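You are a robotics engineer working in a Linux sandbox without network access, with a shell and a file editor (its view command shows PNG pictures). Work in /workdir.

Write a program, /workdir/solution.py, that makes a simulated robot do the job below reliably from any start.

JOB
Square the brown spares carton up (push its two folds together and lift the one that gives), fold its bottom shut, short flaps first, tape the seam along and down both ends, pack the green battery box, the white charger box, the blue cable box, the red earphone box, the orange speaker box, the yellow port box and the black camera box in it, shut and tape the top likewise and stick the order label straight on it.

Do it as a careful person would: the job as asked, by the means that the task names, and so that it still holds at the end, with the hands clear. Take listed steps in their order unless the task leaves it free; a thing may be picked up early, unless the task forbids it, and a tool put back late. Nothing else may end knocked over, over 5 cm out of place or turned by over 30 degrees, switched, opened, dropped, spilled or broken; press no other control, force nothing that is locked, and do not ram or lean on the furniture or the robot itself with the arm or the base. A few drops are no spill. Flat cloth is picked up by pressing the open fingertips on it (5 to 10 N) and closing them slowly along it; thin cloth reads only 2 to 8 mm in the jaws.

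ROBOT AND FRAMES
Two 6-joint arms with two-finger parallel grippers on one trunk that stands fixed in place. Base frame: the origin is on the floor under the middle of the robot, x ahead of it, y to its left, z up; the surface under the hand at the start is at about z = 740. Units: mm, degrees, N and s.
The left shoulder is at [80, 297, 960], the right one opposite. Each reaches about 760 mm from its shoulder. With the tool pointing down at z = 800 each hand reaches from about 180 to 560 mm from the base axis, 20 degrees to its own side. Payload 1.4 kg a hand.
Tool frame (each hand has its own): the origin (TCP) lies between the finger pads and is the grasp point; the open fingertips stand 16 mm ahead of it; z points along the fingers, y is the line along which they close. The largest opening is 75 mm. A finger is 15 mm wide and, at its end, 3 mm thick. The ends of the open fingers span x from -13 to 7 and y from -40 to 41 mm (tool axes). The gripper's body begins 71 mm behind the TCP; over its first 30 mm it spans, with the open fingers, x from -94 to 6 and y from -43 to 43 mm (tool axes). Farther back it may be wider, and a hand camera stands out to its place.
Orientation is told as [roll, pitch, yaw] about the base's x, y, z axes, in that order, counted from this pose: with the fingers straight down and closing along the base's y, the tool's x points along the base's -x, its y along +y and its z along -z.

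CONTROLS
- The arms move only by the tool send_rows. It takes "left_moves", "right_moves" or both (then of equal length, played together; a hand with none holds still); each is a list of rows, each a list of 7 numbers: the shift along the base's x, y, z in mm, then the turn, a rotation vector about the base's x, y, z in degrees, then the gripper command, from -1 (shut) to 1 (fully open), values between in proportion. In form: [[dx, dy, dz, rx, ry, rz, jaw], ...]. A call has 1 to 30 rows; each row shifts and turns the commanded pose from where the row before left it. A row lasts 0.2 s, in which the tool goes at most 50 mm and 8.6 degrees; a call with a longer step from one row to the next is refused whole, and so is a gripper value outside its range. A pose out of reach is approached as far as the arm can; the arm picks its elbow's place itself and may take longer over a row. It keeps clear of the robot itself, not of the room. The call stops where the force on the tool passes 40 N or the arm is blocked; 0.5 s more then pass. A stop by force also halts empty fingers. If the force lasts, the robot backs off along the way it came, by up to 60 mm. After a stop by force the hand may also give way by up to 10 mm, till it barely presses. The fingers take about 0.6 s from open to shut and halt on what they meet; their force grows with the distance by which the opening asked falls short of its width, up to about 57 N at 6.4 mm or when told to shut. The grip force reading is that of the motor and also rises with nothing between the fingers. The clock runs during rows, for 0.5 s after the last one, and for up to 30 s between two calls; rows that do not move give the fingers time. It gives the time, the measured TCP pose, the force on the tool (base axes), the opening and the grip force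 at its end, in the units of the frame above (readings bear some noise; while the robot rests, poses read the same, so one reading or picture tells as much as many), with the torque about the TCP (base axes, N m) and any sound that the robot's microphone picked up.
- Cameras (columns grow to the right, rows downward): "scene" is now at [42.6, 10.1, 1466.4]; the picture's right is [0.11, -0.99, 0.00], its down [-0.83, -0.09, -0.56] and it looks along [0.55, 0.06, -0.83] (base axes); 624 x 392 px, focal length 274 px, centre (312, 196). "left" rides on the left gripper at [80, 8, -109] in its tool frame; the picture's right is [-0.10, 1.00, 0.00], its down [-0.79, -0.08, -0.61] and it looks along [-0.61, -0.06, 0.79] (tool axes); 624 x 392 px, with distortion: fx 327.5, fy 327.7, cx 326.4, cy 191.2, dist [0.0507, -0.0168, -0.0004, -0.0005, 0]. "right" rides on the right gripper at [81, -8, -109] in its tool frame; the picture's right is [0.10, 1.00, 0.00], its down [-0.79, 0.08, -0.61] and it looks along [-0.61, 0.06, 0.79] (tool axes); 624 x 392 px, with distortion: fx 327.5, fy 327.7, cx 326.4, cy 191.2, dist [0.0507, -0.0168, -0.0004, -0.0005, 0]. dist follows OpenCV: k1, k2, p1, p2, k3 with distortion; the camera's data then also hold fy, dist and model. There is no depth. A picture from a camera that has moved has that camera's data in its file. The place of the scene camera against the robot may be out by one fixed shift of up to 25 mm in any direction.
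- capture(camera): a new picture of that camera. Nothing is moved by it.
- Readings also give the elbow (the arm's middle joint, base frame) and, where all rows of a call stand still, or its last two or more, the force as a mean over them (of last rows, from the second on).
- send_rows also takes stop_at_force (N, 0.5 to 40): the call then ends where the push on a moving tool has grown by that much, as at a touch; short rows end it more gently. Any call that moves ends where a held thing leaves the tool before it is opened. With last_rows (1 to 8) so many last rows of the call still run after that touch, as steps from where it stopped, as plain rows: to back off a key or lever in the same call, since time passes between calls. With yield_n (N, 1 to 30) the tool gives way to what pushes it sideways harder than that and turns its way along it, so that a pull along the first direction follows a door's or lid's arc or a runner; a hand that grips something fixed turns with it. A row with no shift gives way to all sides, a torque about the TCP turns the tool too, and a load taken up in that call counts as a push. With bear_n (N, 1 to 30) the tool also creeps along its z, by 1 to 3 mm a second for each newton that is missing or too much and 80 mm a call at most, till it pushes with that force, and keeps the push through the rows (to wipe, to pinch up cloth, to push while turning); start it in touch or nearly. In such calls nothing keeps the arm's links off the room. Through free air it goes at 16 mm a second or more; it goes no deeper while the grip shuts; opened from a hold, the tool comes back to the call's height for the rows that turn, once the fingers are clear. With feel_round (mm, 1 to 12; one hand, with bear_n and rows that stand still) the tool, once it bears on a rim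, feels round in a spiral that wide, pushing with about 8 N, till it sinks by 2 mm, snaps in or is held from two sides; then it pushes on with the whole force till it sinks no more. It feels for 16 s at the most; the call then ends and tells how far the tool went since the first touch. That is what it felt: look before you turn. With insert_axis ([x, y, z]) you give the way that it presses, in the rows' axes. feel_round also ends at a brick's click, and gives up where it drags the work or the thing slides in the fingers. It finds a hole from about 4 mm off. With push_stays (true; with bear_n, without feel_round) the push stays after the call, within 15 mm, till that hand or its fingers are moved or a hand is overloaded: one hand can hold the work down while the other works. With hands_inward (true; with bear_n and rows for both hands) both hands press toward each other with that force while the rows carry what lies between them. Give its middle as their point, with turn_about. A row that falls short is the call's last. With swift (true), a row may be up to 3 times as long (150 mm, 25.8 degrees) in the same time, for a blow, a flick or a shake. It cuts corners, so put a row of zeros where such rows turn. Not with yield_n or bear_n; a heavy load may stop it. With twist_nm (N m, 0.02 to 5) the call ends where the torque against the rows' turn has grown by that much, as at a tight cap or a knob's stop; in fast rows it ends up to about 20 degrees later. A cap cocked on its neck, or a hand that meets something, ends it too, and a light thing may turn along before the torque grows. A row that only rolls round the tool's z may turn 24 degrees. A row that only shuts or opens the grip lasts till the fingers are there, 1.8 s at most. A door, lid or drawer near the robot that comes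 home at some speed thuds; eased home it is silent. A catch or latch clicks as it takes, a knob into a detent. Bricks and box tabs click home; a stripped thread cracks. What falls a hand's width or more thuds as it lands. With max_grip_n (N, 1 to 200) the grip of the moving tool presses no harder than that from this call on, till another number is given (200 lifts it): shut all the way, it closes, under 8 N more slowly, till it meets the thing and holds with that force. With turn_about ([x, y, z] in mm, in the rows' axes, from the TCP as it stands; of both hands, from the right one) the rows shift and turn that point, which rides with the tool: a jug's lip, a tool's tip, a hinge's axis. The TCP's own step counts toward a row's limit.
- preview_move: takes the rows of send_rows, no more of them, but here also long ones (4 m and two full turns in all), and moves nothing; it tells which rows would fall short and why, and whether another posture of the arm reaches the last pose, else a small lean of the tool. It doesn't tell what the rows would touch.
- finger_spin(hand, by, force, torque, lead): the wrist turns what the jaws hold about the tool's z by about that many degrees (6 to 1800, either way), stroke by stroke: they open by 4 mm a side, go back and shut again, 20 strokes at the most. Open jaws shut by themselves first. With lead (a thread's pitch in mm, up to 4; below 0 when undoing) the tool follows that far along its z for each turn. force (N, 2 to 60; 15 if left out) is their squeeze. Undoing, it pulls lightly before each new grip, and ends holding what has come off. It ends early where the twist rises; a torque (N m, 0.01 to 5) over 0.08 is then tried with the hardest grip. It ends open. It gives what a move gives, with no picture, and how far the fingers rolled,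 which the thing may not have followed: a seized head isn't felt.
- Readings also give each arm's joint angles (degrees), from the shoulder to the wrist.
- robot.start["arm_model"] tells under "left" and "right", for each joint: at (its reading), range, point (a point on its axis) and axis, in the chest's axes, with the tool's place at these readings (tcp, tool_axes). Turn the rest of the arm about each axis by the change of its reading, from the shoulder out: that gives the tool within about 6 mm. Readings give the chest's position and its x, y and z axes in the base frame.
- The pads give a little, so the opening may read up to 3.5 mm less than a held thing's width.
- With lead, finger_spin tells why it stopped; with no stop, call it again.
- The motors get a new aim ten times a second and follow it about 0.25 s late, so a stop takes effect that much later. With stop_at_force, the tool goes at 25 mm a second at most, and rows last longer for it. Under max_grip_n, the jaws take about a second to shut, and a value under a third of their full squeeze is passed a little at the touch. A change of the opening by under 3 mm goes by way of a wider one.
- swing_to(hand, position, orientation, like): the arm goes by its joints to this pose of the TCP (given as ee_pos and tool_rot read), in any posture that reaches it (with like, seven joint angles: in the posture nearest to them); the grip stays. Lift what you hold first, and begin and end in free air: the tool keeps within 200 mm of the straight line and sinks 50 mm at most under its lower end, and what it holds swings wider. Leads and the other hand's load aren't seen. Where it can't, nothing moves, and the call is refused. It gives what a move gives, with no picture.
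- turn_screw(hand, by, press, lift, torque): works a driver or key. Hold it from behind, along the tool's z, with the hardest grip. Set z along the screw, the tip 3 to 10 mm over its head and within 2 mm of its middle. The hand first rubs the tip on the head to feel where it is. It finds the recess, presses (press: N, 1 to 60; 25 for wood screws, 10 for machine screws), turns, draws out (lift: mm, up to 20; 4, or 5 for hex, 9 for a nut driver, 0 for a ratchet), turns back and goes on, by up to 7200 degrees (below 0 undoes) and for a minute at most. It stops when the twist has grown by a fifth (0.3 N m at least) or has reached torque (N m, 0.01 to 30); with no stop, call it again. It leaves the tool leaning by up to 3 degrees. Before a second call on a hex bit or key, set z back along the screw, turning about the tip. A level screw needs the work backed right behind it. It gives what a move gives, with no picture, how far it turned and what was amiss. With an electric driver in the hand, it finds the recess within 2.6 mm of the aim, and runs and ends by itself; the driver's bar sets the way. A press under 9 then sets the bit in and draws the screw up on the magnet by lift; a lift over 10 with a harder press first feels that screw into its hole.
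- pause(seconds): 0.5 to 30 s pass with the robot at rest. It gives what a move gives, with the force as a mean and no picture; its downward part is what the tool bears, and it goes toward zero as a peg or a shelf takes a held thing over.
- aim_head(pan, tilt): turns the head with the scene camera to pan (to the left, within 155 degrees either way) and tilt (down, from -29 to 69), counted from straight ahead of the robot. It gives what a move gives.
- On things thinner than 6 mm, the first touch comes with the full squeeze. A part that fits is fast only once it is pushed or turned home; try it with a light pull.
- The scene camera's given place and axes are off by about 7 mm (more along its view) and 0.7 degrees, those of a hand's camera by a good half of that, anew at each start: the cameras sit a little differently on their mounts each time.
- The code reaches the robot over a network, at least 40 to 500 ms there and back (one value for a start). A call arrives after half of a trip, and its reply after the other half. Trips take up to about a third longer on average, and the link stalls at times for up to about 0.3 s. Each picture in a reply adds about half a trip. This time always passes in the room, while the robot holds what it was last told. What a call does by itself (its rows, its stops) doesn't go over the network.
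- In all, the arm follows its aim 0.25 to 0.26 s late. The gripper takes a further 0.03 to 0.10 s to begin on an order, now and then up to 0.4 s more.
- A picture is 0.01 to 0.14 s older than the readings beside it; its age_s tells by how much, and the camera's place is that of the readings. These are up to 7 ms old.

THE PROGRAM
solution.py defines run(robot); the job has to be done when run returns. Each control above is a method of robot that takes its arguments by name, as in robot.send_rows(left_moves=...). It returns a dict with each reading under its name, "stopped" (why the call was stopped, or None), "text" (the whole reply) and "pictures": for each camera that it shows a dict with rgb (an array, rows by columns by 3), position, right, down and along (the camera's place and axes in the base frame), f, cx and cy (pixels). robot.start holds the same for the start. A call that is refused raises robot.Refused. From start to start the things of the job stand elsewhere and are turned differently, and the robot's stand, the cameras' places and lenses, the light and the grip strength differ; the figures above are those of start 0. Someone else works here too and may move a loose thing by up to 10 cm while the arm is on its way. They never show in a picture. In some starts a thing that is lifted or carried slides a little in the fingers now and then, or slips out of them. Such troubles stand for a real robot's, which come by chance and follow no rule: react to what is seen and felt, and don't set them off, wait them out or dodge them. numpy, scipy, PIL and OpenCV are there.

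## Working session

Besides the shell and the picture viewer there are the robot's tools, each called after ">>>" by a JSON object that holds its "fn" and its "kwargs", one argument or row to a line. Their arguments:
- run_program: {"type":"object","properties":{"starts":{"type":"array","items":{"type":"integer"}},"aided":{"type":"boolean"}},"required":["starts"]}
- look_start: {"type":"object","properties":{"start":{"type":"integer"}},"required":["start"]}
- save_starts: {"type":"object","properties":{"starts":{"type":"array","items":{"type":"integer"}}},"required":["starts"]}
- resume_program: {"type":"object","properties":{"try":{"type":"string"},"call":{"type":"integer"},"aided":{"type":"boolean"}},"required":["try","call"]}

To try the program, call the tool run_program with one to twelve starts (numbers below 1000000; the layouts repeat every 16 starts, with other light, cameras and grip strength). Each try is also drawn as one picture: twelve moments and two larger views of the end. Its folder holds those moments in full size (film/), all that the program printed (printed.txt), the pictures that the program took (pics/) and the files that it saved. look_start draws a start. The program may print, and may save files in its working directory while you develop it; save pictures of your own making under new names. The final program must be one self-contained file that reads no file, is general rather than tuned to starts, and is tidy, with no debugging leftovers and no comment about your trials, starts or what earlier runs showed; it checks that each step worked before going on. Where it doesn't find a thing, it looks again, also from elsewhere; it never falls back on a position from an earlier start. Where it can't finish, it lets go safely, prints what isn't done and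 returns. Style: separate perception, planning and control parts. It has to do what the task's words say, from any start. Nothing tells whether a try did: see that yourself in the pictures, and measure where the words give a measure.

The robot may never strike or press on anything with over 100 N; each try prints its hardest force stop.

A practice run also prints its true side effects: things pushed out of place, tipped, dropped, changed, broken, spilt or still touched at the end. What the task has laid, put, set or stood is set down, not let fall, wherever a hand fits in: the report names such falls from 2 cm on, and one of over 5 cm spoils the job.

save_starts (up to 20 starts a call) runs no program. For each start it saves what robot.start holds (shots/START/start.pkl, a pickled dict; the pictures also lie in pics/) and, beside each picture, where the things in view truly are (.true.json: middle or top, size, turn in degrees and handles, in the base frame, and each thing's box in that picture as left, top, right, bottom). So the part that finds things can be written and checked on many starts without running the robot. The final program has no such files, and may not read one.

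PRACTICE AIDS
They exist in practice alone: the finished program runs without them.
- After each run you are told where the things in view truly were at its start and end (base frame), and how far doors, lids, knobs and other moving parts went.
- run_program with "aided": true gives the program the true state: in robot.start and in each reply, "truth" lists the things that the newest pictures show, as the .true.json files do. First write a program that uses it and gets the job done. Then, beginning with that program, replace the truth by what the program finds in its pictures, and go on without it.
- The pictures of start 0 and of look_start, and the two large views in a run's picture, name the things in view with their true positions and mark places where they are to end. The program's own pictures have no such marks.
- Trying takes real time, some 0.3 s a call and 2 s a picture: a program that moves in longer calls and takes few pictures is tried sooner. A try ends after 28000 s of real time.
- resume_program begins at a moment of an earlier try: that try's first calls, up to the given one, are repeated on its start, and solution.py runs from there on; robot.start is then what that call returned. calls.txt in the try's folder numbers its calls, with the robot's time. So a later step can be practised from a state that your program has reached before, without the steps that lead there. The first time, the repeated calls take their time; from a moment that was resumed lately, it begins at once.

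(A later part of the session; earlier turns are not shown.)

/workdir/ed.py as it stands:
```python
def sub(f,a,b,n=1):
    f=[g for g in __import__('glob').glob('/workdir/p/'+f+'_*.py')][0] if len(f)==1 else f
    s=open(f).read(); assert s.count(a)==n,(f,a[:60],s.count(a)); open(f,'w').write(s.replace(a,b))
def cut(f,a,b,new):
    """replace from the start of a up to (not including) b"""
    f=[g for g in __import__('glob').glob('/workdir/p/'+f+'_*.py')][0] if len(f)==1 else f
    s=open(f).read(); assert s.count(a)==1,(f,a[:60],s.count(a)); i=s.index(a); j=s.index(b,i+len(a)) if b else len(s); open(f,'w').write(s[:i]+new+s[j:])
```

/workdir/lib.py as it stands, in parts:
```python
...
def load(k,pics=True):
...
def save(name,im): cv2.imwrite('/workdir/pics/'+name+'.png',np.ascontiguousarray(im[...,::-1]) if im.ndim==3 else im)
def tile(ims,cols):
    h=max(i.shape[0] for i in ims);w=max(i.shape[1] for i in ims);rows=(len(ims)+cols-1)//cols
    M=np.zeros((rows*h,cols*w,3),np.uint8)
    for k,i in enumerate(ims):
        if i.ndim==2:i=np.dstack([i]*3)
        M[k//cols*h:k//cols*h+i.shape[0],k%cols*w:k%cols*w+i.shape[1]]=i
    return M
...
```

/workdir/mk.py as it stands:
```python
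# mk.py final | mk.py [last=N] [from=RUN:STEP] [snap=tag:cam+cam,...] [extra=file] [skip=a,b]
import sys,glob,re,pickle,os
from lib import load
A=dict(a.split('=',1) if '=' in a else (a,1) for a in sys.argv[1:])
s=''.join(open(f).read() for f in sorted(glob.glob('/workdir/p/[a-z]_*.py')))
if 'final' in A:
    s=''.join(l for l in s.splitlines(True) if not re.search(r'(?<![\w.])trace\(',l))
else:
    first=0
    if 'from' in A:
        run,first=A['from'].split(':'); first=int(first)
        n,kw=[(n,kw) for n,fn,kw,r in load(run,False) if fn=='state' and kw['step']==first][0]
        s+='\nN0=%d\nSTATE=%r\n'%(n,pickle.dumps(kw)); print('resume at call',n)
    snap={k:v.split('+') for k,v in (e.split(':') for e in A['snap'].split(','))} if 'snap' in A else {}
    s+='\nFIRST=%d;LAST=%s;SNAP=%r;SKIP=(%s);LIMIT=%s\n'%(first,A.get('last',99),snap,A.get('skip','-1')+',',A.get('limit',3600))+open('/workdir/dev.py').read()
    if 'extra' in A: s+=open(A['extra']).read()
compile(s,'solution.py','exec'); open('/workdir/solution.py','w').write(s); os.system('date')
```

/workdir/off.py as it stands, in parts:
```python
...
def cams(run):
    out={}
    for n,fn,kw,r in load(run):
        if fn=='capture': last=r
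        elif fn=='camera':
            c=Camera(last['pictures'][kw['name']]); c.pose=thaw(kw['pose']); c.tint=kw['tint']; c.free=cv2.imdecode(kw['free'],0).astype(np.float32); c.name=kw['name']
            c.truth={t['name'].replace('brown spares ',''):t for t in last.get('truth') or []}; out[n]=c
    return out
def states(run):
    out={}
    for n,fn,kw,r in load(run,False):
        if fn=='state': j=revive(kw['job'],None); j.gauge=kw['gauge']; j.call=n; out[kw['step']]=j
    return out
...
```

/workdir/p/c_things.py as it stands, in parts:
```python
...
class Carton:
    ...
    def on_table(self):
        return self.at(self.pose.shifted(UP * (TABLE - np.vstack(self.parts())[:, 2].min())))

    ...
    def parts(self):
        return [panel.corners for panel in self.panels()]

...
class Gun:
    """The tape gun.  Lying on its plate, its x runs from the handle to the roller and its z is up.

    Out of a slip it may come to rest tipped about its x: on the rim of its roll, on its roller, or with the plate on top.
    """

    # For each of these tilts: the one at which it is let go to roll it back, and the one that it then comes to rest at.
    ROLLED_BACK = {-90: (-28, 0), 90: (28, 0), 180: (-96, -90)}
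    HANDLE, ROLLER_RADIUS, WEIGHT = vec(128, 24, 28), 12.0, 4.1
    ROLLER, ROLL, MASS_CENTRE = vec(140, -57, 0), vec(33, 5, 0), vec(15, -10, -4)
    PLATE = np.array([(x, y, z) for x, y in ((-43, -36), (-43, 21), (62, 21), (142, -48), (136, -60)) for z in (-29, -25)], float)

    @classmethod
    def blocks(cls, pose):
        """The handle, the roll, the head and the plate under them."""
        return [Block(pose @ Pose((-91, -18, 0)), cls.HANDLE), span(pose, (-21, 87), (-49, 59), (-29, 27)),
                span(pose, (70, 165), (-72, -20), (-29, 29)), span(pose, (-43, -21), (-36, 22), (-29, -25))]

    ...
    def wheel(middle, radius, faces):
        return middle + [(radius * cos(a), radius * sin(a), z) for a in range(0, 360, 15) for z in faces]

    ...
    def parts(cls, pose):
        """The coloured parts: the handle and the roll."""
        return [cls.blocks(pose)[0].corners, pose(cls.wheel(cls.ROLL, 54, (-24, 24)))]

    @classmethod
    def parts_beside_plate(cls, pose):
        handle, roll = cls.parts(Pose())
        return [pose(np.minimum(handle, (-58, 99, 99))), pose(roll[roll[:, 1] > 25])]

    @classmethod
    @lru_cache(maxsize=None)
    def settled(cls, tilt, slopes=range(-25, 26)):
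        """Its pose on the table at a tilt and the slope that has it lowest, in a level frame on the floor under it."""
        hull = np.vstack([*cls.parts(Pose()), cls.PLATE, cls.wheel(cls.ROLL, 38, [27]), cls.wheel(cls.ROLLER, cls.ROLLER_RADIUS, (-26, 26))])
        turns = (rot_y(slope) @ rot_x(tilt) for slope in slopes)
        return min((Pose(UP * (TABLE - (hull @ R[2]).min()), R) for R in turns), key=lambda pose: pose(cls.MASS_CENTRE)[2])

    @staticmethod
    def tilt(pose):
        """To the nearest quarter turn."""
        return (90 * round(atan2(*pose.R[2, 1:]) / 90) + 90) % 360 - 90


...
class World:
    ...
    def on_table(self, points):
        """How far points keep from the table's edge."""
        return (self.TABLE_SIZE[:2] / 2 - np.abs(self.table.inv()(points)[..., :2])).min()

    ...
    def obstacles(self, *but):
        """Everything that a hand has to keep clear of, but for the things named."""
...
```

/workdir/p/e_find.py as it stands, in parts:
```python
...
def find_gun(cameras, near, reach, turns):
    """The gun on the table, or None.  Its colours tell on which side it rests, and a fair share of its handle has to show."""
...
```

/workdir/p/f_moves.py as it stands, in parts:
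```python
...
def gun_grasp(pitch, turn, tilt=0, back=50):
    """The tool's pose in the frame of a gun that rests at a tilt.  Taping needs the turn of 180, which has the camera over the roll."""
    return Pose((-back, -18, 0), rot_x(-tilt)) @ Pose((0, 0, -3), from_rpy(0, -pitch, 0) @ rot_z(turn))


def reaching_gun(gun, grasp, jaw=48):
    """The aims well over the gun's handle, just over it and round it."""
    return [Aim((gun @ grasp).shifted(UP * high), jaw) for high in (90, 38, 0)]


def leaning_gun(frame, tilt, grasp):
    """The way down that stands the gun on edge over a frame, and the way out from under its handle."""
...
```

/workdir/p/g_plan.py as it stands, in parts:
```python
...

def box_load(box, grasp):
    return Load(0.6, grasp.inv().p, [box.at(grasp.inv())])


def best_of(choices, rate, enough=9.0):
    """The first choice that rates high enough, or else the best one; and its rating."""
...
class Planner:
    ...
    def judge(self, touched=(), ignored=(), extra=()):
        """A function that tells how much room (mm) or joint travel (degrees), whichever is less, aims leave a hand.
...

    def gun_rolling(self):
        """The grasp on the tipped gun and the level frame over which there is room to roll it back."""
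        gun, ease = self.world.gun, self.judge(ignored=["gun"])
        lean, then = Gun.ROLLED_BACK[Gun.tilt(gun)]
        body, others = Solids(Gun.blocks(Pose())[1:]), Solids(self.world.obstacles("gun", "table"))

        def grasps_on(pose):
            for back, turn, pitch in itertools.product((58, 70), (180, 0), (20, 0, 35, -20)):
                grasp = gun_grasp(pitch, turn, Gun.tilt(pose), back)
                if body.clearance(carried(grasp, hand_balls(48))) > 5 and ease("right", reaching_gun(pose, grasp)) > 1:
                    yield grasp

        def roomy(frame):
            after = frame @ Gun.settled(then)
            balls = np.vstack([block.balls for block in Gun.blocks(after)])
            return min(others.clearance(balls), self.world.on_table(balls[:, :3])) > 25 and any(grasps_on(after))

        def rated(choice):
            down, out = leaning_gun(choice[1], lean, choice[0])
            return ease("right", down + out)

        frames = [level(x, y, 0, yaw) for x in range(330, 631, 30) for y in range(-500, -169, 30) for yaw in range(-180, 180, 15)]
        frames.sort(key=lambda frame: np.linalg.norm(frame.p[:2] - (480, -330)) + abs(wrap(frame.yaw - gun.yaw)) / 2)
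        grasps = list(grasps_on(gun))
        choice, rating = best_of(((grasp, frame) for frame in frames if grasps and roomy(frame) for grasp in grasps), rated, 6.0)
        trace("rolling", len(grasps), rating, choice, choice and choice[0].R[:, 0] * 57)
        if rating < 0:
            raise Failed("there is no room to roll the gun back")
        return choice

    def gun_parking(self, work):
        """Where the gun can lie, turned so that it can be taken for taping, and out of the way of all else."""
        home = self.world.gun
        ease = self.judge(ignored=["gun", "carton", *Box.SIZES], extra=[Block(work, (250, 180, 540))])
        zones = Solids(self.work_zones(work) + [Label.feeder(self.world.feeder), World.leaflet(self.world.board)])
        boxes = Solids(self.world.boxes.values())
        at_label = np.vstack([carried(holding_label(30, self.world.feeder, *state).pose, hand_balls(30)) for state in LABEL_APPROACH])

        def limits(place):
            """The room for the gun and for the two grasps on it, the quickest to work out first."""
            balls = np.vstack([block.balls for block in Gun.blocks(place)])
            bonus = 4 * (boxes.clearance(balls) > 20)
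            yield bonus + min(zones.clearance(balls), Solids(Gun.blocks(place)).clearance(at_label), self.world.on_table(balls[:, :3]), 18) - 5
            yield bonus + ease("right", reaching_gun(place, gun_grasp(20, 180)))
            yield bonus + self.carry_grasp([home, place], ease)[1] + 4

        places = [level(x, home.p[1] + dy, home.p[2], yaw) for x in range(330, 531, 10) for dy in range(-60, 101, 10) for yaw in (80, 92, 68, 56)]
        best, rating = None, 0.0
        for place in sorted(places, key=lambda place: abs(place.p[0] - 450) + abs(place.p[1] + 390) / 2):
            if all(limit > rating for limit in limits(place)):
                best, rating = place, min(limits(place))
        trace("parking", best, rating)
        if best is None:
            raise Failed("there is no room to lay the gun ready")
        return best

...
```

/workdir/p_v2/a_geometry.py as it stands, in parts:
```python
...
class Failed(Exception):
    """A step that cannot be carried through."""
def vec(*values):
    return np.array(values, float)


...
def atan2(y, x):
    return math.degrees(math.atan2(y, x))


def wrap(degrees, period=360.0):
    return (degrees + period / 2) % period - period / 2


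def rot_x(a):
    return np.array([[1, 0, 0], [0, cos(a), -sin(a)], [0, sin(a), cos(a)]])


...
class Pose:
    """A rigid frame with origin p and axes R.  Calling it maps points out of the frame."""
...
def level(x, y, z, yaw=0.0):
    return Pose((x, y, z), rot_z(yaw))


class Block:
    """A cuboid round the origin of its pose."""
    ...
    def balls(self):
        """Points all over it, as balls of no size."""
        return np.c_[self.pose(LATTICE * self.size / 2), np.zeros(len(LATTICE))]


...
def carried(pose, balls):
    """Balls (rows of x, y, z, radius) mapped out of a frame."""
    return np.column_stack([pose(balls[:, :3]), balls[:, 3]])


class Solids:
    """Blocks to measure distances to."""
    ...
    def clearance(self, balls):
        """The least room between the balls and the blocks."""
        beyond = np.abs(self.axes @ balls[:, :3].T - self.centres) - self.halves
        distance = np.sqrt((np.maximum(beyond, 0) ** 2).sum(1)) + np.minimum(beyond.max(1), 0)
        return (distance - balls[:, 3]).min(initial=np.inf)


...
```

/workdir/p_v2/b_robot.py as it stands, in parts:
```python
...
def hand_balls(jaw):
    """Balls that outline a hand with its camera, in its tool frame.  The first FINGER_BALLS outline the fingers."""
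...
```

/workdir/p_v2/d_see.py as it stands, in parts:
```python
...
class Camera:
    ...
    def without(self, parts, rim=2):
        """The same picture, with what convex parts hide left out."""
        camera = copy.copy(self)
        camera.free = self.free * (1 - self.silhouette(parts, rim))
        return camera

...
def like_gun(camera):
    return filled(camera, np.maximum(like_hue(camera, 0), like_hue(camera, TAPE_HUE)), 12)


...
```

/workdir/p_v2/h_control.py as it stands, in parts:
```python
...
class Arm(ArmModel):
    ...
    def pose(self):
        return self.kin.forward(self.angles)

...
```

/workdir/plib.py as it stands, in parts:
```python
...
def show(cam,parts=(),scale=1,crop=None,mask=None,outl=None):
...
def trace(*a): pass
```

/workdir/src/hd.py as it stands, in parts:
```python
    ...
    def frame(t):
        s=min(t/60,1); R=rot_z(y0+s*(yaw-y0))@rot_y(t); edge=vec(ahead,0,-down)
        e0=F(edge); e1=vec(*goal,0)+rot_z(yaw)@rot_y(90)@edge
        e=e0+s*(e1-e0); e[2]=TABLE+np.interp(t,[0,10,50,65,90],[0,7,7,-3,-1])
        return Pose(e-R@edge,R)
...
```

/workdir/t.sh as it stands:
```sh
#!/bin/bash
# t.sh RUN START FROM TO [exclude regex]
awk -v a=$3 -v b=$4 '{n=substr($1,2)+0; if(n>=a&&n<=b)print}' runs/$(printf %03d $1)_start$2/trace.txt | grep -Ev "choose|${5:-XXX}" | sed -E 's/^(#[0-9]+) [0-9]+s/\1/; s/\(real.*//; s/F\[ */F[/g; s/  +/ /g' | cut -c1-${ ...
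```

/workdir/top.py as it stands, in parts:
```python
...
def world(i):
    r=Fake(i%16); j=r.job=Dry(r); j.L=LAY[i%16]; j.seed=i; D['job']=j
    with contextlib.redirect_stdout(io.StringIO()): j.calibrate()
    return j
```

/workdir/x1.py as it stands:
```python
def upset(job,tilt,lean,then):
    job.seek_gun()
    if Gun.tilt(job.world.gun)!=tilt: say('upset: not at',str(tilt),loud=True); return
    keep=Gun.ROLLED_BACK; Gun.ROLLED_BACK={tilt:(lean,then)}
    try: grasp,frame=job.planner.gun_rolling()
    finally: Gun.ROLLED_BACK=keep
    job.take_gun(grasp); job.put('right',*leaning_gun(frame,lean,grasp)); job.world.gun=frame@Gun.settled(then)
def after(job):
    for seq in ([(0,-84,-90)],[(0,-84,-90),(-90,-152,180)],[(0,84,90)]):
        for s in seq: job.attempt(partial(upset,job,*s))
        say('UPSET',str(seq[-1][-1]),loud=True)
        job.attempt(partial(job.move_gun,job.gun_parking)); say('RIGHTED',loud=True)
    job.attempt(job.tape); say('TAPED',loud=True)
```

>>> {"fn": "run_program", "kwargs": {
  "starts": [7,4,10],
  "aided": true
}}

```text
start 7: the program ran to its end; ended at 519 s after 264 calls; force stops 0; side effects: none; picture: runs/085_start7/film.png
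truly, at the start (base frame, mm): brown spares carton middle [523.0, -87.0, 742.0], turned -100.0 degrees; green battery box middle [547.0, 227.0, 749.0], turned 51.0 degrees; brown spares carton inside top [479.0, -79.0, 828.0], turned -100.0 degrees; white charger box middle [379.0, 130.0, 757.0], turned 167.0 degrees; blue cable box middle [722.0, -102.0, 752.0], turned 53.0 degrees; red earphone box middle [421.0, 231.0, 754.0], turned -140.0 degrees; orange speaker box middle [678.0, 191.0, 753.0], turned 149.0 degrees; yellow port box middle [480.0, -414.0, 750.0], turned -116.0 degrees; black camera box middle [743.0, 35.0, 751.0], turned 151.0 degrees; brown spares carton back bottom flap middle [400.0, -237.0, 752.0], turned to 0.0 degrees (shut 90.0, open 0.0); brown spares carton front bottom flap middle [431.0, -70.0, 742.0], turned to 0.0 degrees (shut 90.0, open 0.0); brown spares carton left bottom flap middle [441.0, -36.0, 749.0], turned to 0.0 degrees (shut 90.0, open 0.0); brown spares carton back wall middle [492.0, -254.0, 752.0], turned to 178.0 degrees (shut 90.0, open 0.0); brown spares carton left wall middle [529.0, -52.0, 749.0], turned to 2.0 degrees (shut 90.0, open 0.0); brown spares carton back top flap middle [585.0, -271.0, 752.0], turned to 0.0 degrees (shut 90.0, open 0.0); brown spares carton front top flap middle [615.0, -103.0, 742.0], turned to 0.0 degrees (shut 90.0, open 0.0)
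truly, at the end (base frame, mm): brown spares carton middle [439.0, -93.0, 876.0], turned -32.0 degrees; green battery box middle [547.0, 227.0, 749.0], turned 51.0 degrees; brown spares carton inside top [485.0, -19.0, 921.0], turned -32.0 degrees; white charger box middle [618.0, 279.0, 757.0], turned -57.0 degrees; blue cable box middle [722.0, -102.0, 752.0], turned 53.0 degrees; red earphone box middle [421.0, 231.0, 754.0], turned -140.0 degrees; orange speaker box middle [678.0, 191.0, 753.0], turned 149.0 degrees; yellow port box middle [377.0, -616.0, 750.0], turned 26.0 degrees; black camera box middle [743.0, 35.0, 751.0], turned 151.0 degrees; order label middle [779.0, -458.0, 815.0], turned -147.0 degrees; brown spares carton front bottom flap middle [439.0, -93.0, 970.0], turned to -0.3 degrees (shut 90.0, open 0.0); brown spares carton left wall middle [384.0, 44.0, 876.0], turned to 87.7 degrees (shut 90.0, open 0.0); brown spares carton left bottom flap middle [420.0, 20.0, 923.0], turned to 89.6 degrees (shut 90.0, open 0.0); brown spares carton back bottom flap middle [536.0, 51.0, 970.0], turned to 0.0 degrees (shut 90.0, open 0.0); red tape gun middle [501.0, -403.0, 789.0], turned 88.0 degrees; brown spares carton right bottom flap middle [555.0, -61.0, 924.0], turned to 89.1 degrees (shut 90.0, open 0.0)
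truly, parts that move: brown spares carton back bottom flap turns from 90 (shut) to 0 (open) degrees: 0 at the start, 0 to 0 on the way, 0 at the end; brown spares carton front bottom flap turns from 90 (shut) to 0 (open) degrees: 0 at the start, -0.3 to 0.5 on the way, -0.3 at the end; brown spares carton left bottom flap turns from 90 (shut) to 0 (open) degrees: 0 at the start, 0 to 147.7 on the way, 89.6 at the end; brown spares carton back wall turns from 90 (shut) to 0 (open) degrees: 178 at the start, 45 to 178 on the way, 92.3 at the end; brown spares carton left wall turns from 90 (shut) to 0 (open) degrees: 2 at the start, 2 to 135 on the way, 87.7 at the end; brown spares carton back top flap turns from 90 (shut) to 0 (open) degrees: 0 at the start, 0 to 0.1 on the way, 0.1 at the end; brown spares carton front top flap turns from 90 (shut) to 0 (open) degrees: 0 at the start, 0 to 1.5 on the way, 1.1 at the end; brown spares carton left top flap turns from 90 (shut) to 0 (open) degrees: 0 at the start, 0 to 0 on the way, -0 at the end
solution.py:3066: UserWarning: Optimal rotation is not uniquely or poorly defined for the given sets of vectors.
  R=Rotation.align_vectors(P-P.mean(0),M-M.mean(0))[0].as_matrix()
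#141 303s UPSET -90
Drawing back, as the right hand has missed its grasp.
Drawing back, as the right hand has missed its grasp.
Drawing back, as the right hand has missed its grasp.
Drawing back, as the right hand has missed its grasp.
Drawing back, as the right hand has missed its grasp.
Drawing back, as the right hand has missed its grasp.
#264 519s Failed('the right hand has missed its grasp')
#264 519s end real 450 cpu 30

start 4: the program ran to its end; ended at 559 s after 274 calls; force stops 0; side effects: none; picture: runs/085_start4/film.png
truly, at the start (base frame, mm): brown spares carton middle [420.0, -19.0, 742.0], turned -111.0 degrees; green battery box middle [414.0, 179.0, 749.0], turned -13.0 degrees; brown spares carton inside top [378.0, -3.0, 828.0], turned -111.0 degrees; white charger box middle [275.0, 161.0, 757.0], turned 94.0 degrees; blue cable box middle [539.0, 227.0, 752.0], turned 122.0 degrees; red earphone box middle [274.0, 308.0, 754.0], turned -176.0 degrees; orange speaker box middle [556.0, 314.0, 753.0], turned 78.0 degrees; yellow port box middle [325.0, -331.0, 750.0], turned -60.0 degrees; black camera box middle [428.0, 282.0, 751.0], turned 16.0 degrees; order label middle [635.0, -394.0, 815.0], turned -132.0 degrees; brown spares carton back bottom flap middle [272.0, -145.0, 752.0], turned to 0.0 degrees (shut 90.0, open 0.0); brown spares carton back wall middle [360.0, -178.0, 752.0], turned to 178.0 degrees (shut 90.0, open 0.0); brown spares carton front bottom flap middle [332.0, 14.0, 742.0], turned to 0.0 degrees (shut 90.0, open 0.0); brown spares carton left bottom flap middle [348.0, 46.0, 749.0], turned to 0.0 degrees (shut 90.0, open 0.0); brown spares carton left wall middle [432.0, 14.0, 749.0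], turned to 2.0 degrees (shut 90.0, open 0.0); brown spares carton back top flap middle [448.0, -211.0, 752.0], turned to 0.0 degrees (shut 90.0, open 0.0)
truly, at the end (base frame, mm): brown spares carton middle [344.0, -74.0, 876.0], turned -39.0 degrees; green battery box middle [366.0, 204.0, 749.0], turned -142.0 degrees; brown spares carton inside top [398.0, -7.0, 921.0], turned -39.0 degrees; white charger box middle [275.0, 161.0, 757.0], turned 94.0 degrees; blue cable box middle [539.0, 227.0, 752.0], turned 122.0 degrees; red earphone box middle [274.0, 308.0, 754.0], turned -176.0 degrees; orange speaker box middle [556.0, 314.0, 753.0], turned 78.0 degrees; yellow port box middle [311.0, -541.0, 750.0], turned -169.0 degrees; black camera box middle [428.0, 282.0, 751.0], turned 16.0 degrees; order label middle [635.0, -394.0, 815.0], turned -132.0 degrees; brown spares carton front bottom flap middle [344.0, -75.0, 970.0], turned to -1.0 degrees (shut 90.0, open 0.0); brown spares carton left bottom flap middle [339.0, 40.0, 923.0], turned to 90.8 degrees (shut 90.0, open 0.0); brown spares carton left wall middle [306.0, 68.0, 876.0], turned to 87.7 degrees (shut 90.0, open 0.0); brown spares carton back bottom flap middle [459.0, 58.0, 970.0], turned to -1.4 degrees (shut 90.0, open 0.0); brown spares carton right bottom flap middle [463.0, -57.0, 923.0], turned to 89.8 degrees (shut 90.0, open 0.0); brown spares carton back wall middle [458.0, 57.0, 876.0], turned to 92.3 degrees (shut 90.0, open 0.0)
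truly, parts that move: brown spares carton back bottom flap turns from 90 (shut) to 0 (open) degrees: 0 at the start, -1.5 to 0 on the way, -1.4 at the end; brown spares carton back wall turns from 90 (shut) to 0 (open) degrees: 178 at the start, 45 to 178 on the way, 92.3 at the end; brown spares carton front bottom flap turns from 90 (shut) to 0 (open) degrees: 0 at the start, -1.4 to 1 on the way, -1 at the end; brown spares carton left bottom flap turns from 90 (shut) to 0 (open) degrees: 0 at the start, 0 to 149.3 on the way, 90.8 at the end; brown spares carton left wall turns from 90 (shut) to 0 (open) degrees: 2 at the start, 2 to 135 on the way, 87.7 at the end; brown spares carton back top flap turns from 90 (shut) to 0 (open) degrees: 0 at the start, 0 to 0 on the way, 0 at the end; brown spares carton left top flap turns from 90 (shut) to 0 (open) degrees: 0 at the start, 0 to 0.2 on the way, 0.2 at the end; brown spares carton front top flap turns from 90 (shut) to 0 (open) degrees: 0 at the start, 0 to 0.5 on the way, 0.4 at the end
#56 121s !! stopped in row 5 (left hand): the held thing left the tool; the commanded pose is now the measured one
Drawing back, as stopped in row 5 (left hand): the held thing left the tool; the commanded pose is now the measured one.
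#163 366s UPSET -90
Drawing back, as the right hand has missed its grasp.
Drawing back, as the right hand has missed its grasp.
Drawing back, as the right hand has missed its grasp.
Drawing back, as the right hand has missed its grasp.
Drawing back, as the right hand has missed its grasp.
Drawing back, as the right hand has missed its grasp.
#274 558s Failed('the right hand has missed its grasp')
#274 558s end real 480 cpu 33

start 10: the program ran to its end; ended at 372 s after 199 calls; force stops 0; side effects: none; picture: runs/085_start10/film.png
truly, at the start (base frame, mm): brown spares carton middle [435.0, 95.0, 742.0], turned -90.0 degrees; green battery box middle [506.0, 274.0, 749.0], turned 47.0 degrees; brown spares carton inside top [390.0, 95.0, 828.0], turned -90.0 degrees; white charger box middle [635.0, 372.0, 757.0], turned 108.0 degrees; blue cable box middle [637.0, 126.0, 752.0], turned 145.0 degrees; red earphone box middle [317.0, 343.0, 754.0], turned -175.0 degrees; orange speaker box middle [418.0, 407.0, 753.0], turned 38.0 degrees; yellow port box middle [334.0, -258.0, 750.0], turned -87.0 degrees; black camera box middle [650.0, 221.0, 751.0], turned -41.0 degrees; order label middle [671.0, -288.0, 815.0], turned -132.0 degrees; brown spares carton back bottom flap middle [341.0, -75.0, 752.0], turned to 0.0 degrees (shut 90.0, open 0.0); brown spares carton front bottom flap middle [341.0, 95.0, 742.0], turned to 0.0 degrees (shut 90.0, open 0.0); brown spares carton back wall middle [435.0, -75.0, 752.0], turned to 178.0 degrees (shut 90.0, open 0.0); brown spares carton left bottom flap middle [345.0, 130.0, 749.0], turned to 0.0 degrees (shut 90.0, open 0.0); brown spares carton left wall middle [435.0, 130.0, 749.0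], turned to 2.0 degrees (shut 90.0, open 0.0); brown spares carton back top flap middle [529.0, -75.0, 752.0], turned to 0.0 degrees (shut 90.0, open 0.0)
truly, at the end (base frame, mm): brown spares carton middle [385.0, -54.0, 876.0], turned -27.0 degrees; green battery box middle [313.0, 443.0, 749.0], turned 86.0 degrees; brown spares carton inside top [425.0, 24.0, 921.0], turned -27.0 degrees; white charger box middle [635.0, 372.0, 757.0], turned 108.0 degrees; red earphone box middle [317.0, 343.0, 754.0], turned -175.0 degrees; orange speaker box middle [418.0, 407.0, 753.0], turned 38.0 degrees; yellow port box middle [443.0, -439.0, 750.0], turned -111.0 degrees; black camera box middle [650.0, 221.0, 751.0], turned -41.0 degrees; order label middle [671.0, -288.0, 815.0], turned -132.0 degrees; brown spares carton front bottom flap middle [385.0, -54.0, 970.0], turned to -0.9 degrees (shut 90.0, open 0.0); brown spares carton back bottom flap middle [471.0, 99.0, 970.0], turned to -1.4 degrees (shut 90.0, open 0.0); brown spares carton left bottom flap middle [357.0, 57.0, 923.0], turned to 89.8 degrees (shut 90.0, open 0.0); brown spares carton left wall middle [319.0, 78.0, 876.0], turned to 87.7 degrees (shut 90.0, open 0.0); brown spares carton back wall middle [470.0, 98.0, 876.0], turned to 92.3 degrees (shut 90.0, open 0.0); brown spares carton left top flap middle [319.0, 78.0, 787.0], turned to -0.0 degrees (shut 90.0, open 0.0); red tape gun middle [449.0, -308.0, 769.0], turned 5.0 degrees
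truly, parts that move: brown spares carton back bottom flap turns from 90 (shut) to 0 (open) degrees: 0 at the start, -1.5 to 0 on the way, -1.4 at the end; brown spares carton front bottom flap turns from 90 (shut) to 0 (open) degrees: 0 at the start, -1.5 to 0.2 on the way, -0.9 at the end; brown spares carton back wall turns from 90 (shut) to 0 (open) degrees: 178 at the start, 45 to 178 on the way, 92.3 at the end; brown spares carton left bottom flap turns from 90 (shut) to 0 (open) degrees: 0 at the start, 0 to 147.8 on the way, 89.8 at the end; brown spares carton left wall turns from 90 (shut) to 0 (open) degrees: 2 at the start, 2 to 135 on the way, 87.7 at the end; brown spares carton back top flap turns from 90 (shut) to 0 (open) degrees: 0 at the start, 0 to 0 on the way, 0 at the end; brown spares carton left top flap turns from 90 (shut) to 0 (open) degrees: 0 at the start, 0 to 0 on the way, -0 at the end; brown spares carton front top flap turns from 90 (shut) to 0 (open) degrees: 0 at the start, 0 to 0.4 on the way, 0.4 at the end
Drawing back, as there is no room to roll the gun back.
Drawing back, as there is no room to roll the gun back.
Drawing back, as there is no room to roll the gun back.
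Drawing back, as there is no room to roll the gun back.
Drawing back, as there is no room to roll the gun back.
Drawing back, as there is no room to roll the gun back.
#199 371s Failed('there is no room to roll the gun back')
#199 371s end real 361 cpu 31
```

```bash
cd /workdir; W=170 ./t.sh 85 7 122 166; echo; W=170 ./t.sh 85 4 160 180; grep rolling runs/085_start10/trace.txt | head -1; cat > g5.py <<'E'
from lib import *
import sys
for n,fn,kw,r in load(sys.argv[1],False):
    if fn=='send_rows' and int(sys.argv[2])<=n<=int(sys.argv[3]): print(n,np.array(r['right_ee_pos']),np.array(r['right_tool_rot']),r['right_gripper_width'],r['right_gripper_force'])
E
python3 g5.py 85_7 143 153
```

```text
#125 carton 3 0.79 0.67 [486,-24,876] h-31 Z[0,0,-1] a87 f[90,90,-1,2] TRUE e[-1,-3,-1] r[0,0,0] a87 lb90 rb89
#126 gun 1 72 1.00 0.78 [549,-453,769]/6(?) 0 ((72 1.00) (-3 0.76) (10 0.95) (33 1.08))
#126 rolling 3 6 ([-70,-18,-3]/180 [510,-380,0]/90) [-47,0,-33]
#129 gun 2 171 0.71 0.89 [552,-454,769]/6(e3,4,0/1) 0 ((171 0.71) (6 0.55) (29 0.43) (34 0.30))
#130 over R(miss[-2,-2,-1] F[-0.3 0.5 0.2] w47.9)
#132 took R(miss[0,-2,1] F[0.8 0. -0.8] w21.6) (22)
#136 lowered R(miss[1,0,7] F[0.2 0. -0.8] w21.6)
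#137 put (0 0 0) R(miss[1,0,2] F[0.3 -0.1 -0.2] w21.6)
#138 snap [487,-21,876] h-31 Z[0,0,-57] a87 lb90
#141 UPSET -90
#143 gun 1 53 0.79 0.84 [501,-400,787]/91(e-1,4,-2/1)TILT90 -90 ((-20 0.76) (53 0.79) (34 0.60) (10 0.56))
#143 rolling 2 11 ([-58,-15,0]/20 [510,-320,0]/-75) [54,19,0]
#147 gun 2 80 0.51 0.82 [503,-400,787]/88(e1,4,-2/-2)TILT90 -90 ((14 0.23) (80 0.51) (51 0.29) (12 0.47))
#148 over R(miss[0,-4,5] F[0.4 0.6 -1.7] w47.6)
#151 failed the right hand has missed its grasp
#162 carton 3 0.79 0.63 [485,-24,876] h-31 Z[0,0,-1] a87 f[90,90,-2,3] TRUE e[-2,-4,-1] r[0,0,0] a87 lb90 rb89
#163 gun 1 54 0.78 0.87 [500,-399,787]/90(e-1,5,-2/2)TILT90 -90 ((-29 0.80) (54 0.78) (22 0.57) (-0.71 1.07))
#164 gun 1 53 0.77 0.87 [500,-399,787]/90(e-1,5,-2/1)TILT90 -90 ((-29 0.81) (53 0.77) (21 0.50) (2 1.43))
#164 rolling 2 11 ([-58,-15,0]/20 [510,-320,0]/-75) [54,19,0]

#160 snap [401,-9,876] h-38 Z[0,0,-57] a87 lb91
#163 UPSET -90
#165 gun 1 62 1.17 0.97 [493,-483,787]/-17(?) -90 ((-15 0.64) (62 1.17) (48 1.12) (31 1.03))
#165 rolling 1 7 ([-70,-15,0]/145 [450,-440,0]/-45) [-47,33,0]
#168 gun 2 51 0.52 0.94 [493,-485,787]/-18(e2,-2,-2/-1)TILT90 -90 ((-37 0.46) (51 0.52) (22 0.64) (-14 0.57))
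#169 over R(miss[-3,0,-2] F[1.1 -0.3 -0.9] w47.4)
#172 failed the right hand has missed its grasp
#132 283s rolling 3 -1.49 ([-70,-18,-3]/180 [450,-320,0]/14) [-54,0,-19]
144 [ 501.2 -461.6  874. ] [ -1.    1.5 -91. ] 47.6 0.1
145 [ 501.3 -461.7  874. ] [ -1.    1.4 -91.1] 47.6 0.1
148 [ 503.8 -465.3  822.3] [ -0.2   0.9 -94.4] 47.6 0.1
149 [ 502.  -463.5  779.5] [ -0.2   1.  -94.3] 47.6 0.1
150 [ 502.4 -463.8  779.3] [ -0.1   1.  -94.3] 33.6 56.6
151 [ 500.9 -462.9  774.6] [ -0.7   1.2 -94.3] 47.7 0.1
152 [ 498.8 -463.2  771.1] [ -0.9   1.2 -94.5] 47.7 0.0
153 [ 498.7 -463.3  770.9] [ -0.9   1.2 -94.5] 47.7 0.0
```

```bash
cd /workdir; cat > e1.py <<'E'
from ed import *
sub('c','vec(128, 24, 28)','vec(128, 24, 36)')
sub('c','''        return [cls.blocks(pose)[0].corners, pose(cls.wheel(cls.ROLL, 54, (-24, 24)))]''','''        handle = [Block(cls.blocks(pose)[0].pose, cls.HANDLE - bevel).corners for bevel in ((0, 10, 0), (0, 0, 12))]
        return [np.vstack(handle), pose(cls.wheel(cls.ROLL, 54, (-24, 24)))]''')
sub('g','''            return min(others.clearance(balls), self.world.on_table(balls[:, :3])) > 25 and any(grasps_on(after))''','''            return min(others.clearance(balls), self.world.on_table(np.vstack(Gun.parts(after)))) > 15 and any(grasps_on(after))''')
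sub('g','(20, 0, 35, -20)','(20, 5, 35, -10, -25)')
E
PYTHONPATH=. python3 e1.py; python3 mk.py from=85_7:7 last=6 extra=x1.py limit=1200
```

```text
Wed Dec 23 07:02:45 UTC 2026
resume at call 125
```

>>> {"fn": "resume_program", "kwargs": {
  "try": "085_start7",
  "call": 125,
  "aided": true
}}

```text
start 7: the program ran to its end; ended at 598 s after 177 calls; force stops 0; side effects: none; picture: runs/086_start7/film.png
truly, at the start (base frame, mm): brown spares carton middle [523.0, -87.0, 742.0], turned -100.0 degrees; green battery box middle [547.0, 227.0, 749.0], turned 51.0 degrees; brown spares carton inside top [479.0, -79.0, 828.0], turned -100.0 degrees; white charger box middle [379.0, 130.0, 757.0], turned 167.0 degrees; blue cable box middle [722.0, -102.0, 752.0], turned 53.0 degrees; red earphone box middle [421.0, 231.0, 754.0], turned -140.0 degrees; orange speaker box middle [678.0, 191.0, 753.0], turned 149.0 degrees; yellow port box middle [480.0, -414.0, 750.0], turned -116.0 degrees; black camera box middle [743.0, 35.0, 751.0], turned 151.0 degrees; brown spares carton back bottom flap middle [400.0, -237.0, 752.0], turned to 0.0 degrees (shut 90.0, open 0.0); brown spares carton front bottom flap middle [431.0, -70.0, 742.0], turned to 0.0 degrees (shut 90.0, open 0.0); brown spares carton left bottom flap middle [441.0, -36.0, 749.0], turned to 0.0 degrees (shut 90.0, open 0.0); brown spares carton back wall middle [492.0, -254.0, 752.0], turned to 178.0 degrees (shut 90.0, open 0.0); brown spares carton left wall middle [529.0, -52.0, 749.0], turned to 2.0 degrees (shut 90.0, open 0.0); brown spares carton back top flap middle [585.0, -271.0, 752.0], turned to 0.0 degrees (shut 90.0, open 0.0); brown spares carton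 front top flap middle [615.0, -103.0, 742.0], turned to 0.0 degrees (shut 90.0, open 0.0)
truly, at the end (base frame, mm): brown spares carton middle [439.0, -93.0, 876.0], turned -32.0 degrees; green battery box middle [547.0, 227.0, 749.0], turned 51.0 degrees; brown spares carton inside top [485.0, -19.0, 921.0], turned -32.0 degrees; white charger box middle [618.0, 279.0, 757.0], turned -57.0 degrees; blue cable box middle [722.0, -102.0, 752.0], turned 53.0 degrees; red earphone box middle [421.0, 231.0, 754.0], turned -140.0 degrees; orange speaker box middle [678.0, 191.0, 753.0], turned 149.0 degrees; yellow port box middle [377.0, -616.0, 750.0], turned 26.0 degrees; black camera box middle [743.0, 35.0, 751.0], turned 151.0 degrees; order label middle [779.0, -458.0, 815.0], turned -147.0 degrees; brown spares carton front bottom flap middle [439.0, -93.0, 970.0], turned to -0.3 degrees (shut 90.0, open 0.0); red tape gun middle [431.0, -315.0, 789.0], turned -92.0 degrees; brown spares carton left wall middle [384.0, 44.0, 876.0], turned to 87.7 degrees (shut 90.0, open 0.0); brown spares carton left bottom flap middle [420.0, 20.0, 923.0], turned to 89.6 degrees (shut 90.0, open 0.0); brown spares carton back bottom flap middle [536.0, 51.0, 970.0], turned to 0.0 degrees (shut 90.0, open 0.0); brown spares carton right bottom flap middle [555.0, -61.0, 924.0], turned to 89.1 degrees (shut 90.0, open 0.0)
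truly, parts that move: brown spares carton back bottom flap turns from 90 (shut) to 0 (open) degrees: 0 at the start, 0 to 0 on the way, 0 at the end; brown spares carton front bottom flap turns from 90 (shut) to 0 (open) degrees: 0 at the start, -0.3 to 0.5 on the way, -0.3 at the end; brown spares carton left bottom flap turns from 90 (shut) to 0 (open) degrees: 0 at the start, 0 to 147.7 on the way, 89.6 at the end; brown spares carton back wall turns from 90 (shut) to 0 (open) degrees: 178 at the start, 45 to 178 on the way, 92.3 at the end; brown spares carton left wall turns from 90 (shut) to 0 (open) degrees: 2 at the start, 2 to 135 on the way, 87.7 at the end; brown spares carton back top flap turns from 90 (shut) to 0 (open) degrees: 0 at the start, 0 to 0.1 on the way, 0.1 at the end; brown spares carton front top flap turns from 90 (shut) to 0 (open) degrees: 0 at the start, 0 to 1.7 on the way, 1.1 at the end; brown spares carton left top flap turns from 90 (shut) to 0 (open) degrees: 0 at the start, 0 to 0 on the way, -0 at the end
#140 304s UPSET -90
#174 369s RIGHTED
#206 440s UPSET 180
Drawing back, as the right hand has missed its grasp.
Drawing back, as there is no room to roll the gun back.
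Drawing back, as there is no room to roll the gun back.
Drawing back, as there is no room to roll the gun back.
Drawing back, as there is no room to roll the gun back.
Drawing back, as there is no room to roll the gun back.
#302 597s Failed('there is no room to roll the gun back')
#302 597s end real 248 cpu 33
```

```bash
cd /workdir; grep -Ev "choose|carton|stroke|edge|long|over R" runs/086*/trace.txt | sed -E 's/^(#[0-9]+) [0-9]+s/\1/; s/ F\[[^]]*\]//' | cut -c1-150 | sed -n 8,75p
```

```text
#142 gun 1 103 0.85 0.92 [545,-375,787]/12(?) -90 ((25 0.62) (103 0.85) (75 0.67) (15 0.40))
#142 rolling 1 18 ([-70,-15,0]/145 [540,-320,0]/0) [-47,33,0]
#145 gun 2 100 0.66 0.90 [545,-376,787]/11(e4,1,-2/-1)TILT90 -90 ((-46 0.25) (100 0.66) (59 0.50) (2 0.57))
#148 took R(miss[0,-3,1] w33.6) (34)
#152 lowered R(miss[-1,-1,-3] w33.6)
#153 put (0 0 0) R(miss[-3,1,-1] w33.6)
#158 gun 1 99 0.94 0.91 [535,-356,769]/18(?) 0 ((99 0.94) (12 0.74) (20 0.66) (43 0.67))
#161 gun 2 160 0.75 0.89 [536,-358,769]/18(e3,4,0/2) 0 ((160 0.75) (17 0.41) (29 0.48) (33 0.46))
#164 took R(miss[0,-3,1] w22.0) (22)
#168 lowered R(miss[2,-2,5] w21.9)
#169 put (0 0 0) R(miss[-1,0,3] w21.9)
#174 gun 1 85 0.97 0.70 [447,-389,769]/82(e-2,7,0/1) 0 ((85 0.97) (13 0.60) (20 0.69) (24 0.95))
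#174 RIGHTED
#175 gun 1 85 0.97 0.69 [447,-389,769]/82(e-2,7,0/1) 0 ((85 0.97) (11 0.59) (18 0.69) (23 0.95))
#175 rolling 12 6 ([-58,-18,-3]/0 [480,-320,0]/90) [47,0,33]
#179 gun 2 181 0.76 0.90 [447,-389,769]/81(e-2,6,0/1) 0 ((181 0.76) (20 0.28) (-21 0.13) (46 0.56))
#182 took R(miss[3,-4,6] w21.7) (22)
#186 lowered R(miss[1,1,6] w21.7)
#187 put (0 0 0) R(miss[0,2,2] w21.7)
#192 gun 1 57 0.75 0.85 [477,-333,787]/101(e-1,8,-2/0)TILT90 -90 ((-28 0.59) (57 0.75) (30 0.56) (17 0.73))
#192 rolling 2 21 ([-58,-15,0]/10 [480,-320,0]/105) [56,10,0]
#195 gun 2 92 0.61 0.86 [478,-335,787]/101(e0,6,-2/-1)TILT90 -90 ((-25 0.23) (92 0.61) (68 0.64) (5 0.47))
#198 took R(miss[0,-1,2] w33.9) (34)
#202 lowered R(miss[2,0,2] w33.9)
#203 put (0 0 0) R(miss[0,-1,0] w33.9)
#206 UPSET 180
#208 gun 1 32 1.25 0.81 [454,-322,767]/95(e3,6,0/-3)TILT176 180 ((22 0.80) (11 0.54) (11 0.68) (32 1.25))
#208 rolling 8 6 ([-58,-18,3]/0 [450,-350,0]/-105) [47,0,-33]
#212 gun 2 51 0.72 0.80 [456,-324,767]/96(e5,4,0/-3)TILT176 180 ((-112 0.46) (-104 0.17) (-70 0.28) (51 0.72))
#215 failed the right hand has missed its grasp
#227 gun 1 32 1.24 0.81 [454,-318,767]/96(e2,10,0/-3)TILT176 180 ((24 0.84) (11 0.60) (8 0.63) (32 1.24))
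#228 gun 1 32 1.21 0.82 [454,-318,767]/96(e2,10,0/-3)TILT176 180 ((25 0.84) (11 0.62) (9 0.62) (32 1.21))
#228 rolling 8 6 ([-58,-18,3]/0 [450,-350,0]/-105) [47,0,-33]
#232 gun 2 49 0.76 0.78 [456,-323,767]/96(e4,4,0/-3)TILT176 180 ((-111 0.45) (-102 0.19) (-69 0.28) (49 0.76))
#235 took R(miss[2,-4,2] w21.8) (22)
#236 route right -3
#240 lowered R(miss[1,3,1] w21.8)
#241 put (0 0 0) R(miss[0,2,4] w21.8)
#247 gun 1 72 0.92 0.93 [431,-318,787]/-92(e1,-3,-2/0)TILT90 -90 ((-18 0.54) (72 0.92) (14 0.48) (-12 0.69))
#247 rolling 0 -inf None None
#247 failed there is no room to roll the gun back
#258 gun 1 72 0.92 0.93 [431,-318,787]/-92(e1,-3,-2/0)TILT90 -90 ((-19 0.54) (72 0.92) (12 0.49) (-9 0.75))
#259 gun 1 72 0.92 0.93 [431,-318,787]/-92(e1,-3,-2/0)TILT90 -90 ((-18 0.54) (72 0.92) (11 0.49) (-10 0.75))
#259 rolling 0 -inf None None
#259 failed there is no room to roll the gun back
#270 gun 1 72 0.92 0.93 [431,-318,787]/-92(e1,-3,-2/0)TILT90 -90 ((-18 0.54) (72 0.92) (11 0.49) (6 0.33))
#271 gun 1 73 0.92 0.93 [431,-318,787]/-92(e1,-3,-2/0)TILT90 -90 ((-18 0.54) (73 0.92) (12 0.49) (6 0.33))
#271 rolling 0 -inf None None
#271 failed there is no room to roll the gun back
#282 gun 1 73 0.92 0.95 [431,-318,787]/-92(e1,-3,-2/0)TILT90 -90 ((-18 0.54) (73 0.92) (12 0.49) (-11 0.82))
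#283 gun 1 72 0.92 0.90 [431,-318,787]/-92(e1,-3,-2/0)TILT90 -90 ((-18 0.54) (72 0.92) (12 0.49) (-11 0.83))
#283 rolling 0 -inf None None
#283 failed there is no room to roll the gun back
#294 gun 1 73 0.92 0.93 [431,-318,787]/-92(e1,-3,-2/0)TILT90 -90 ((-18 0.54) (73 0.92) (12 0.49) (5 0.31))
#295 gun 1 73 0.92 0.93 [431,-318,787]/-92(e1,-3,-2/0)TILT90 -90 ((-18 0.54) (73 0.92) (12 0.49) (-12 0.91))
#295 rolling 0 -inf None None
#295 failed there is no room to roll the gun back
#302 Failed('there is no room to roll the gun back')
#302 end real 248 cpu 33
```

```bash
cd /workdir; cat > e1.py <<'E'
from ed import *
cut('g','    def gun_rolling(','    def gun_parking(','''    def gun_rolling(self):
        """The grasp on the tipped gun, and the level frame over which there is room to roll it back and to take it again."""
        gun, ease = self.world.gun, self.judge(ignored=["gun"])
        lean, then = Gun.ROLLED_BACK[Gun.tilt(gun)]
        others = Solids(self.world.obstacles("gun", "table"))
        grasps = [grasp for grasp in handle_grasps(Gun.tilt(gun)) if ease("right", reaching_gun(gun, grasp)) > 0]

        def rated(frame):
            after = frame @ Gun.settled(then)
            room = min(self.world.on_table(np.vstack(Gun.parts(after))), others.clearance(np.vstack([b.balls for b in Gun.blocks(after)]))) - 8
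            if room < 0:
                return None, room
            grasp, rating = best_of(grasps, lambda grasp: ease("right", sum(leaning_gun(frame, lean, grasp), [])), 6.0)
            if rating < 0:
                return None, rating
            _, again = best_of(handle_grasps(then), lambda grasp: ease("right", reaching_gun(after, grasp)), 24.0)
            return (grasp, frame), min(room, 4 * rating, again)

        frames = [level(x, y, 0, yaw) for x in range(300, 631, 30) for y in range(-500, -169, 30) for yaw in range(-180, 180, 15)]
        frames.sort(key=lambda frame: np.linalg.norm(frame.p[:2] - (480, -350)) + abs(wrap(frame.yaw - gun.yaw)) / 2)
        choice, rating = best_of(map(rated, frames), lambda plan: plan[1], 24.0)[0]
        trace("rolling", len(grasps), rating, choice)
        if rating < 0:
            raise Failed("there is no room to roll the gun back")
        return choice

''')
sub('g','''def box_load(''','''@lru_cache(maxsize=None)
def handle_grasps(tilt):
    """The grasps on a gun at a tilt that keep the hand clear of its roll and its plate."""
    body = Solids(Gun.blocks(Pose())[1:])
    ways = ([gun_grasp(pitch, turn, tilt, back) for back in range(56, 87, 6)] for pitch in (20, 5, 35, -10, -25, -40) for turn in (180, 0))
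    clear = ([grasp for grasp in way if body.clearance(carried(grasp, hand_balls(48))) > 9][:1] for way in ways)
    return sorted(sum(clear, []), key=lambda grasp: -grasp.p[0])


def box_load(''')
E
PYTHONPATH=. python3 e1.py; cat > g4.py <<'E'
from off import *
import plib,sys
def tr(tag,*a):
    if tag=='rolling': print('n%d r%.0f'%a[:2],end='')
plib.trace=tr
rng=np.random.default_rng(1)
if sys.argv[1]=='0':
  for t in (-90,90,180): print(t,[(int(-g.p[0]),int(round(atan2(g.R[0,2],-(rot_x(t)@g.R)[2,2]))),'F' if g.R[0,0]>0 else 'b') for g in handle_grasps(t)])
for d in (sorted(glob.glob('runs/081_start*'))+['runs/085_start10'])[int(sys.argv[1])::2]:
    j=states(d[5:8]+'_'+d.split('start')[1])[7]
    print(int(d.split('start')[1])%16,end=' ')
    for tilt in (-90,90,180):
        print('  ',tilt,end=': '); t=time.time()
        for k in range(3):
            p=j.gun_parking; j.world.gun=level(*(p.p[:2]+rng.uniform(-40,40,2)),0,p.yaw+rng.uniform(-40,40))@Gun.settled(tilt)
            try: g,f=j.planner.gun_rolling()
            except Failed: print('FAIL',end='')
            print(end=', ')
        print('%.0fs'%(time.time()-t),end='')
    print(flush=True)
E
export OMP_NUM_THREADS=1; timeout 550 python3 g4.py 0 > o0.txt & timeout 550 python3 g4.py 1 > o1.txt; wait; cat o0.txt o1.txt
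```

```text
-90 [(62, 5, 'F'), (62, -10, 'F'), (68, 20, 'F'), (68, 35, 'F'), (74, 35, 'b'), (80, -25, 'F'), (86, 20, 'b')]
90 [(62, 5, 'F'), (68, 20, 'F'), (68, 35, 'F'), (80, 35, 'b')]
180 [(56, 20, 'F'), (56, 5, 'F'), (56, 35, 'F'), (68, -10, 'F'), (74, -25, 'F'), (80, 35, 'b')]
4    -90: n5 r29, n2 r29, n3 r29, 0s   90: n2 r25, n2 r25, n1 r25, 0s   180: n4 r23, n4 r23, n5 r23, 6s
14    -90: n2 r28, n1 r27, n3 r28, 1s   90: n2 r29, n1 r29, n1 r29, 0s   180: n4 r17, n5 r17, n3 r17, 6s
0    -90: n2 r31, n4 r25, n1 r26, 0s   90: n4 r26, n2 r25, n1 r25, 0s   180: n4 r20, n4 r20, n5 r20, 6s
2    -90: n5 r38, n1 r24, n5 r38, 1s   90: n1 r26, n1 r26, n3 r25, 0s   180: n6 r40, n4 r18, n4 r40, 4s
6    -90: n4 r25, n2 r25, n2 r25, 1s   90: n3 r37, n3 r37, n2 r37, 2s   180: n2 r5, n3 r15, n6 r15, 5s
11    -90: n2 r26, n0 r-0FAIL, n0 r-0FAIL, 3s   90: n0 r-0FAIL, n0 r-0FAIL, n4 r40, 3s   180: n3 r12, n0 r-0FAIL, n3 r12, 5s
10    -90: n4 r25, n2 r25, n3 r25, 1s   90: n3 r24, n0 r-0FAIL, n4 r24, 1s   180: n4 r13, n4 r13, n3 r13, 5s
7    -90: n6 r29, n3 r28, n2 r28, 0s   90: n3 r41, n4 r41, n3 r41, 0s   180: n4 r39, n3 r37, n6 r27, 4s
15    -90: n2 r33, n1 r29, n2 r33, 0s   90: n1 r25, n2 r28, n1 r28, 0s   180: n4 r22, n5 r22, n3 r22, 6s
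1    -90: n3 r26, n6 r26, n3 r26, 1s   90: n2 r26, n3 r26, n4 r26, 0s   180: n6 r25, n0 r-0FAIL, n6 r25, 3s
3    -90: n6 r27, n1 r34, n5 r27, 0s   90: n3 r26, n2 r26, n4 r26, 0s   180: n6 r25, n3 r24, n6 r25, 6s
10    -90: n4 r28, n2 r28, n2 r28, 2s   90: n3 r39, n3 r39, n2 r39, 2s   180: n2 r7, n3 r14, n5 r14, 5s
11    -90: n2 r23, n0 r-0FAIL, n0 r-0FAIL, 4s   90: n0 r-0FAIL, n0 r-0FAIL, n4 r41, 3s   180: n3 r14, n0 r-0FAIL, n3 r14, 5s
```

```bash
cd /workdir; cat > g6.py <<'E'
from off import *
import plib
H=[]
_settle=plib.settle
def st(*a):
    r=_settle(*a); H.append(r[0]); return r
plib.settle=st
C=cams('86_7'); j=states('85_7')[7]
ims=[]
for n,crop,sc in ((208,(330,140,540,290),2),(212,None,.75)):
    c=C[n].without(j.world.carton.parts()); H.clear(); g=find_gun([c],level(500,-350,0),260,range(0,360,8))
    ims+=[show(c,Gun.parts(H[0]),sc,crop,like_gun(c)),show(c,Gun.parts(H[3])+[H[3](Gun.PLATE)],sc,crop)]
save('o',tile([ims[0],ims[1],ims[3]],3))
E
OMP_NUM_THREADS=1 timeout 200 python3 g6.py
```

```text
(no output)
```

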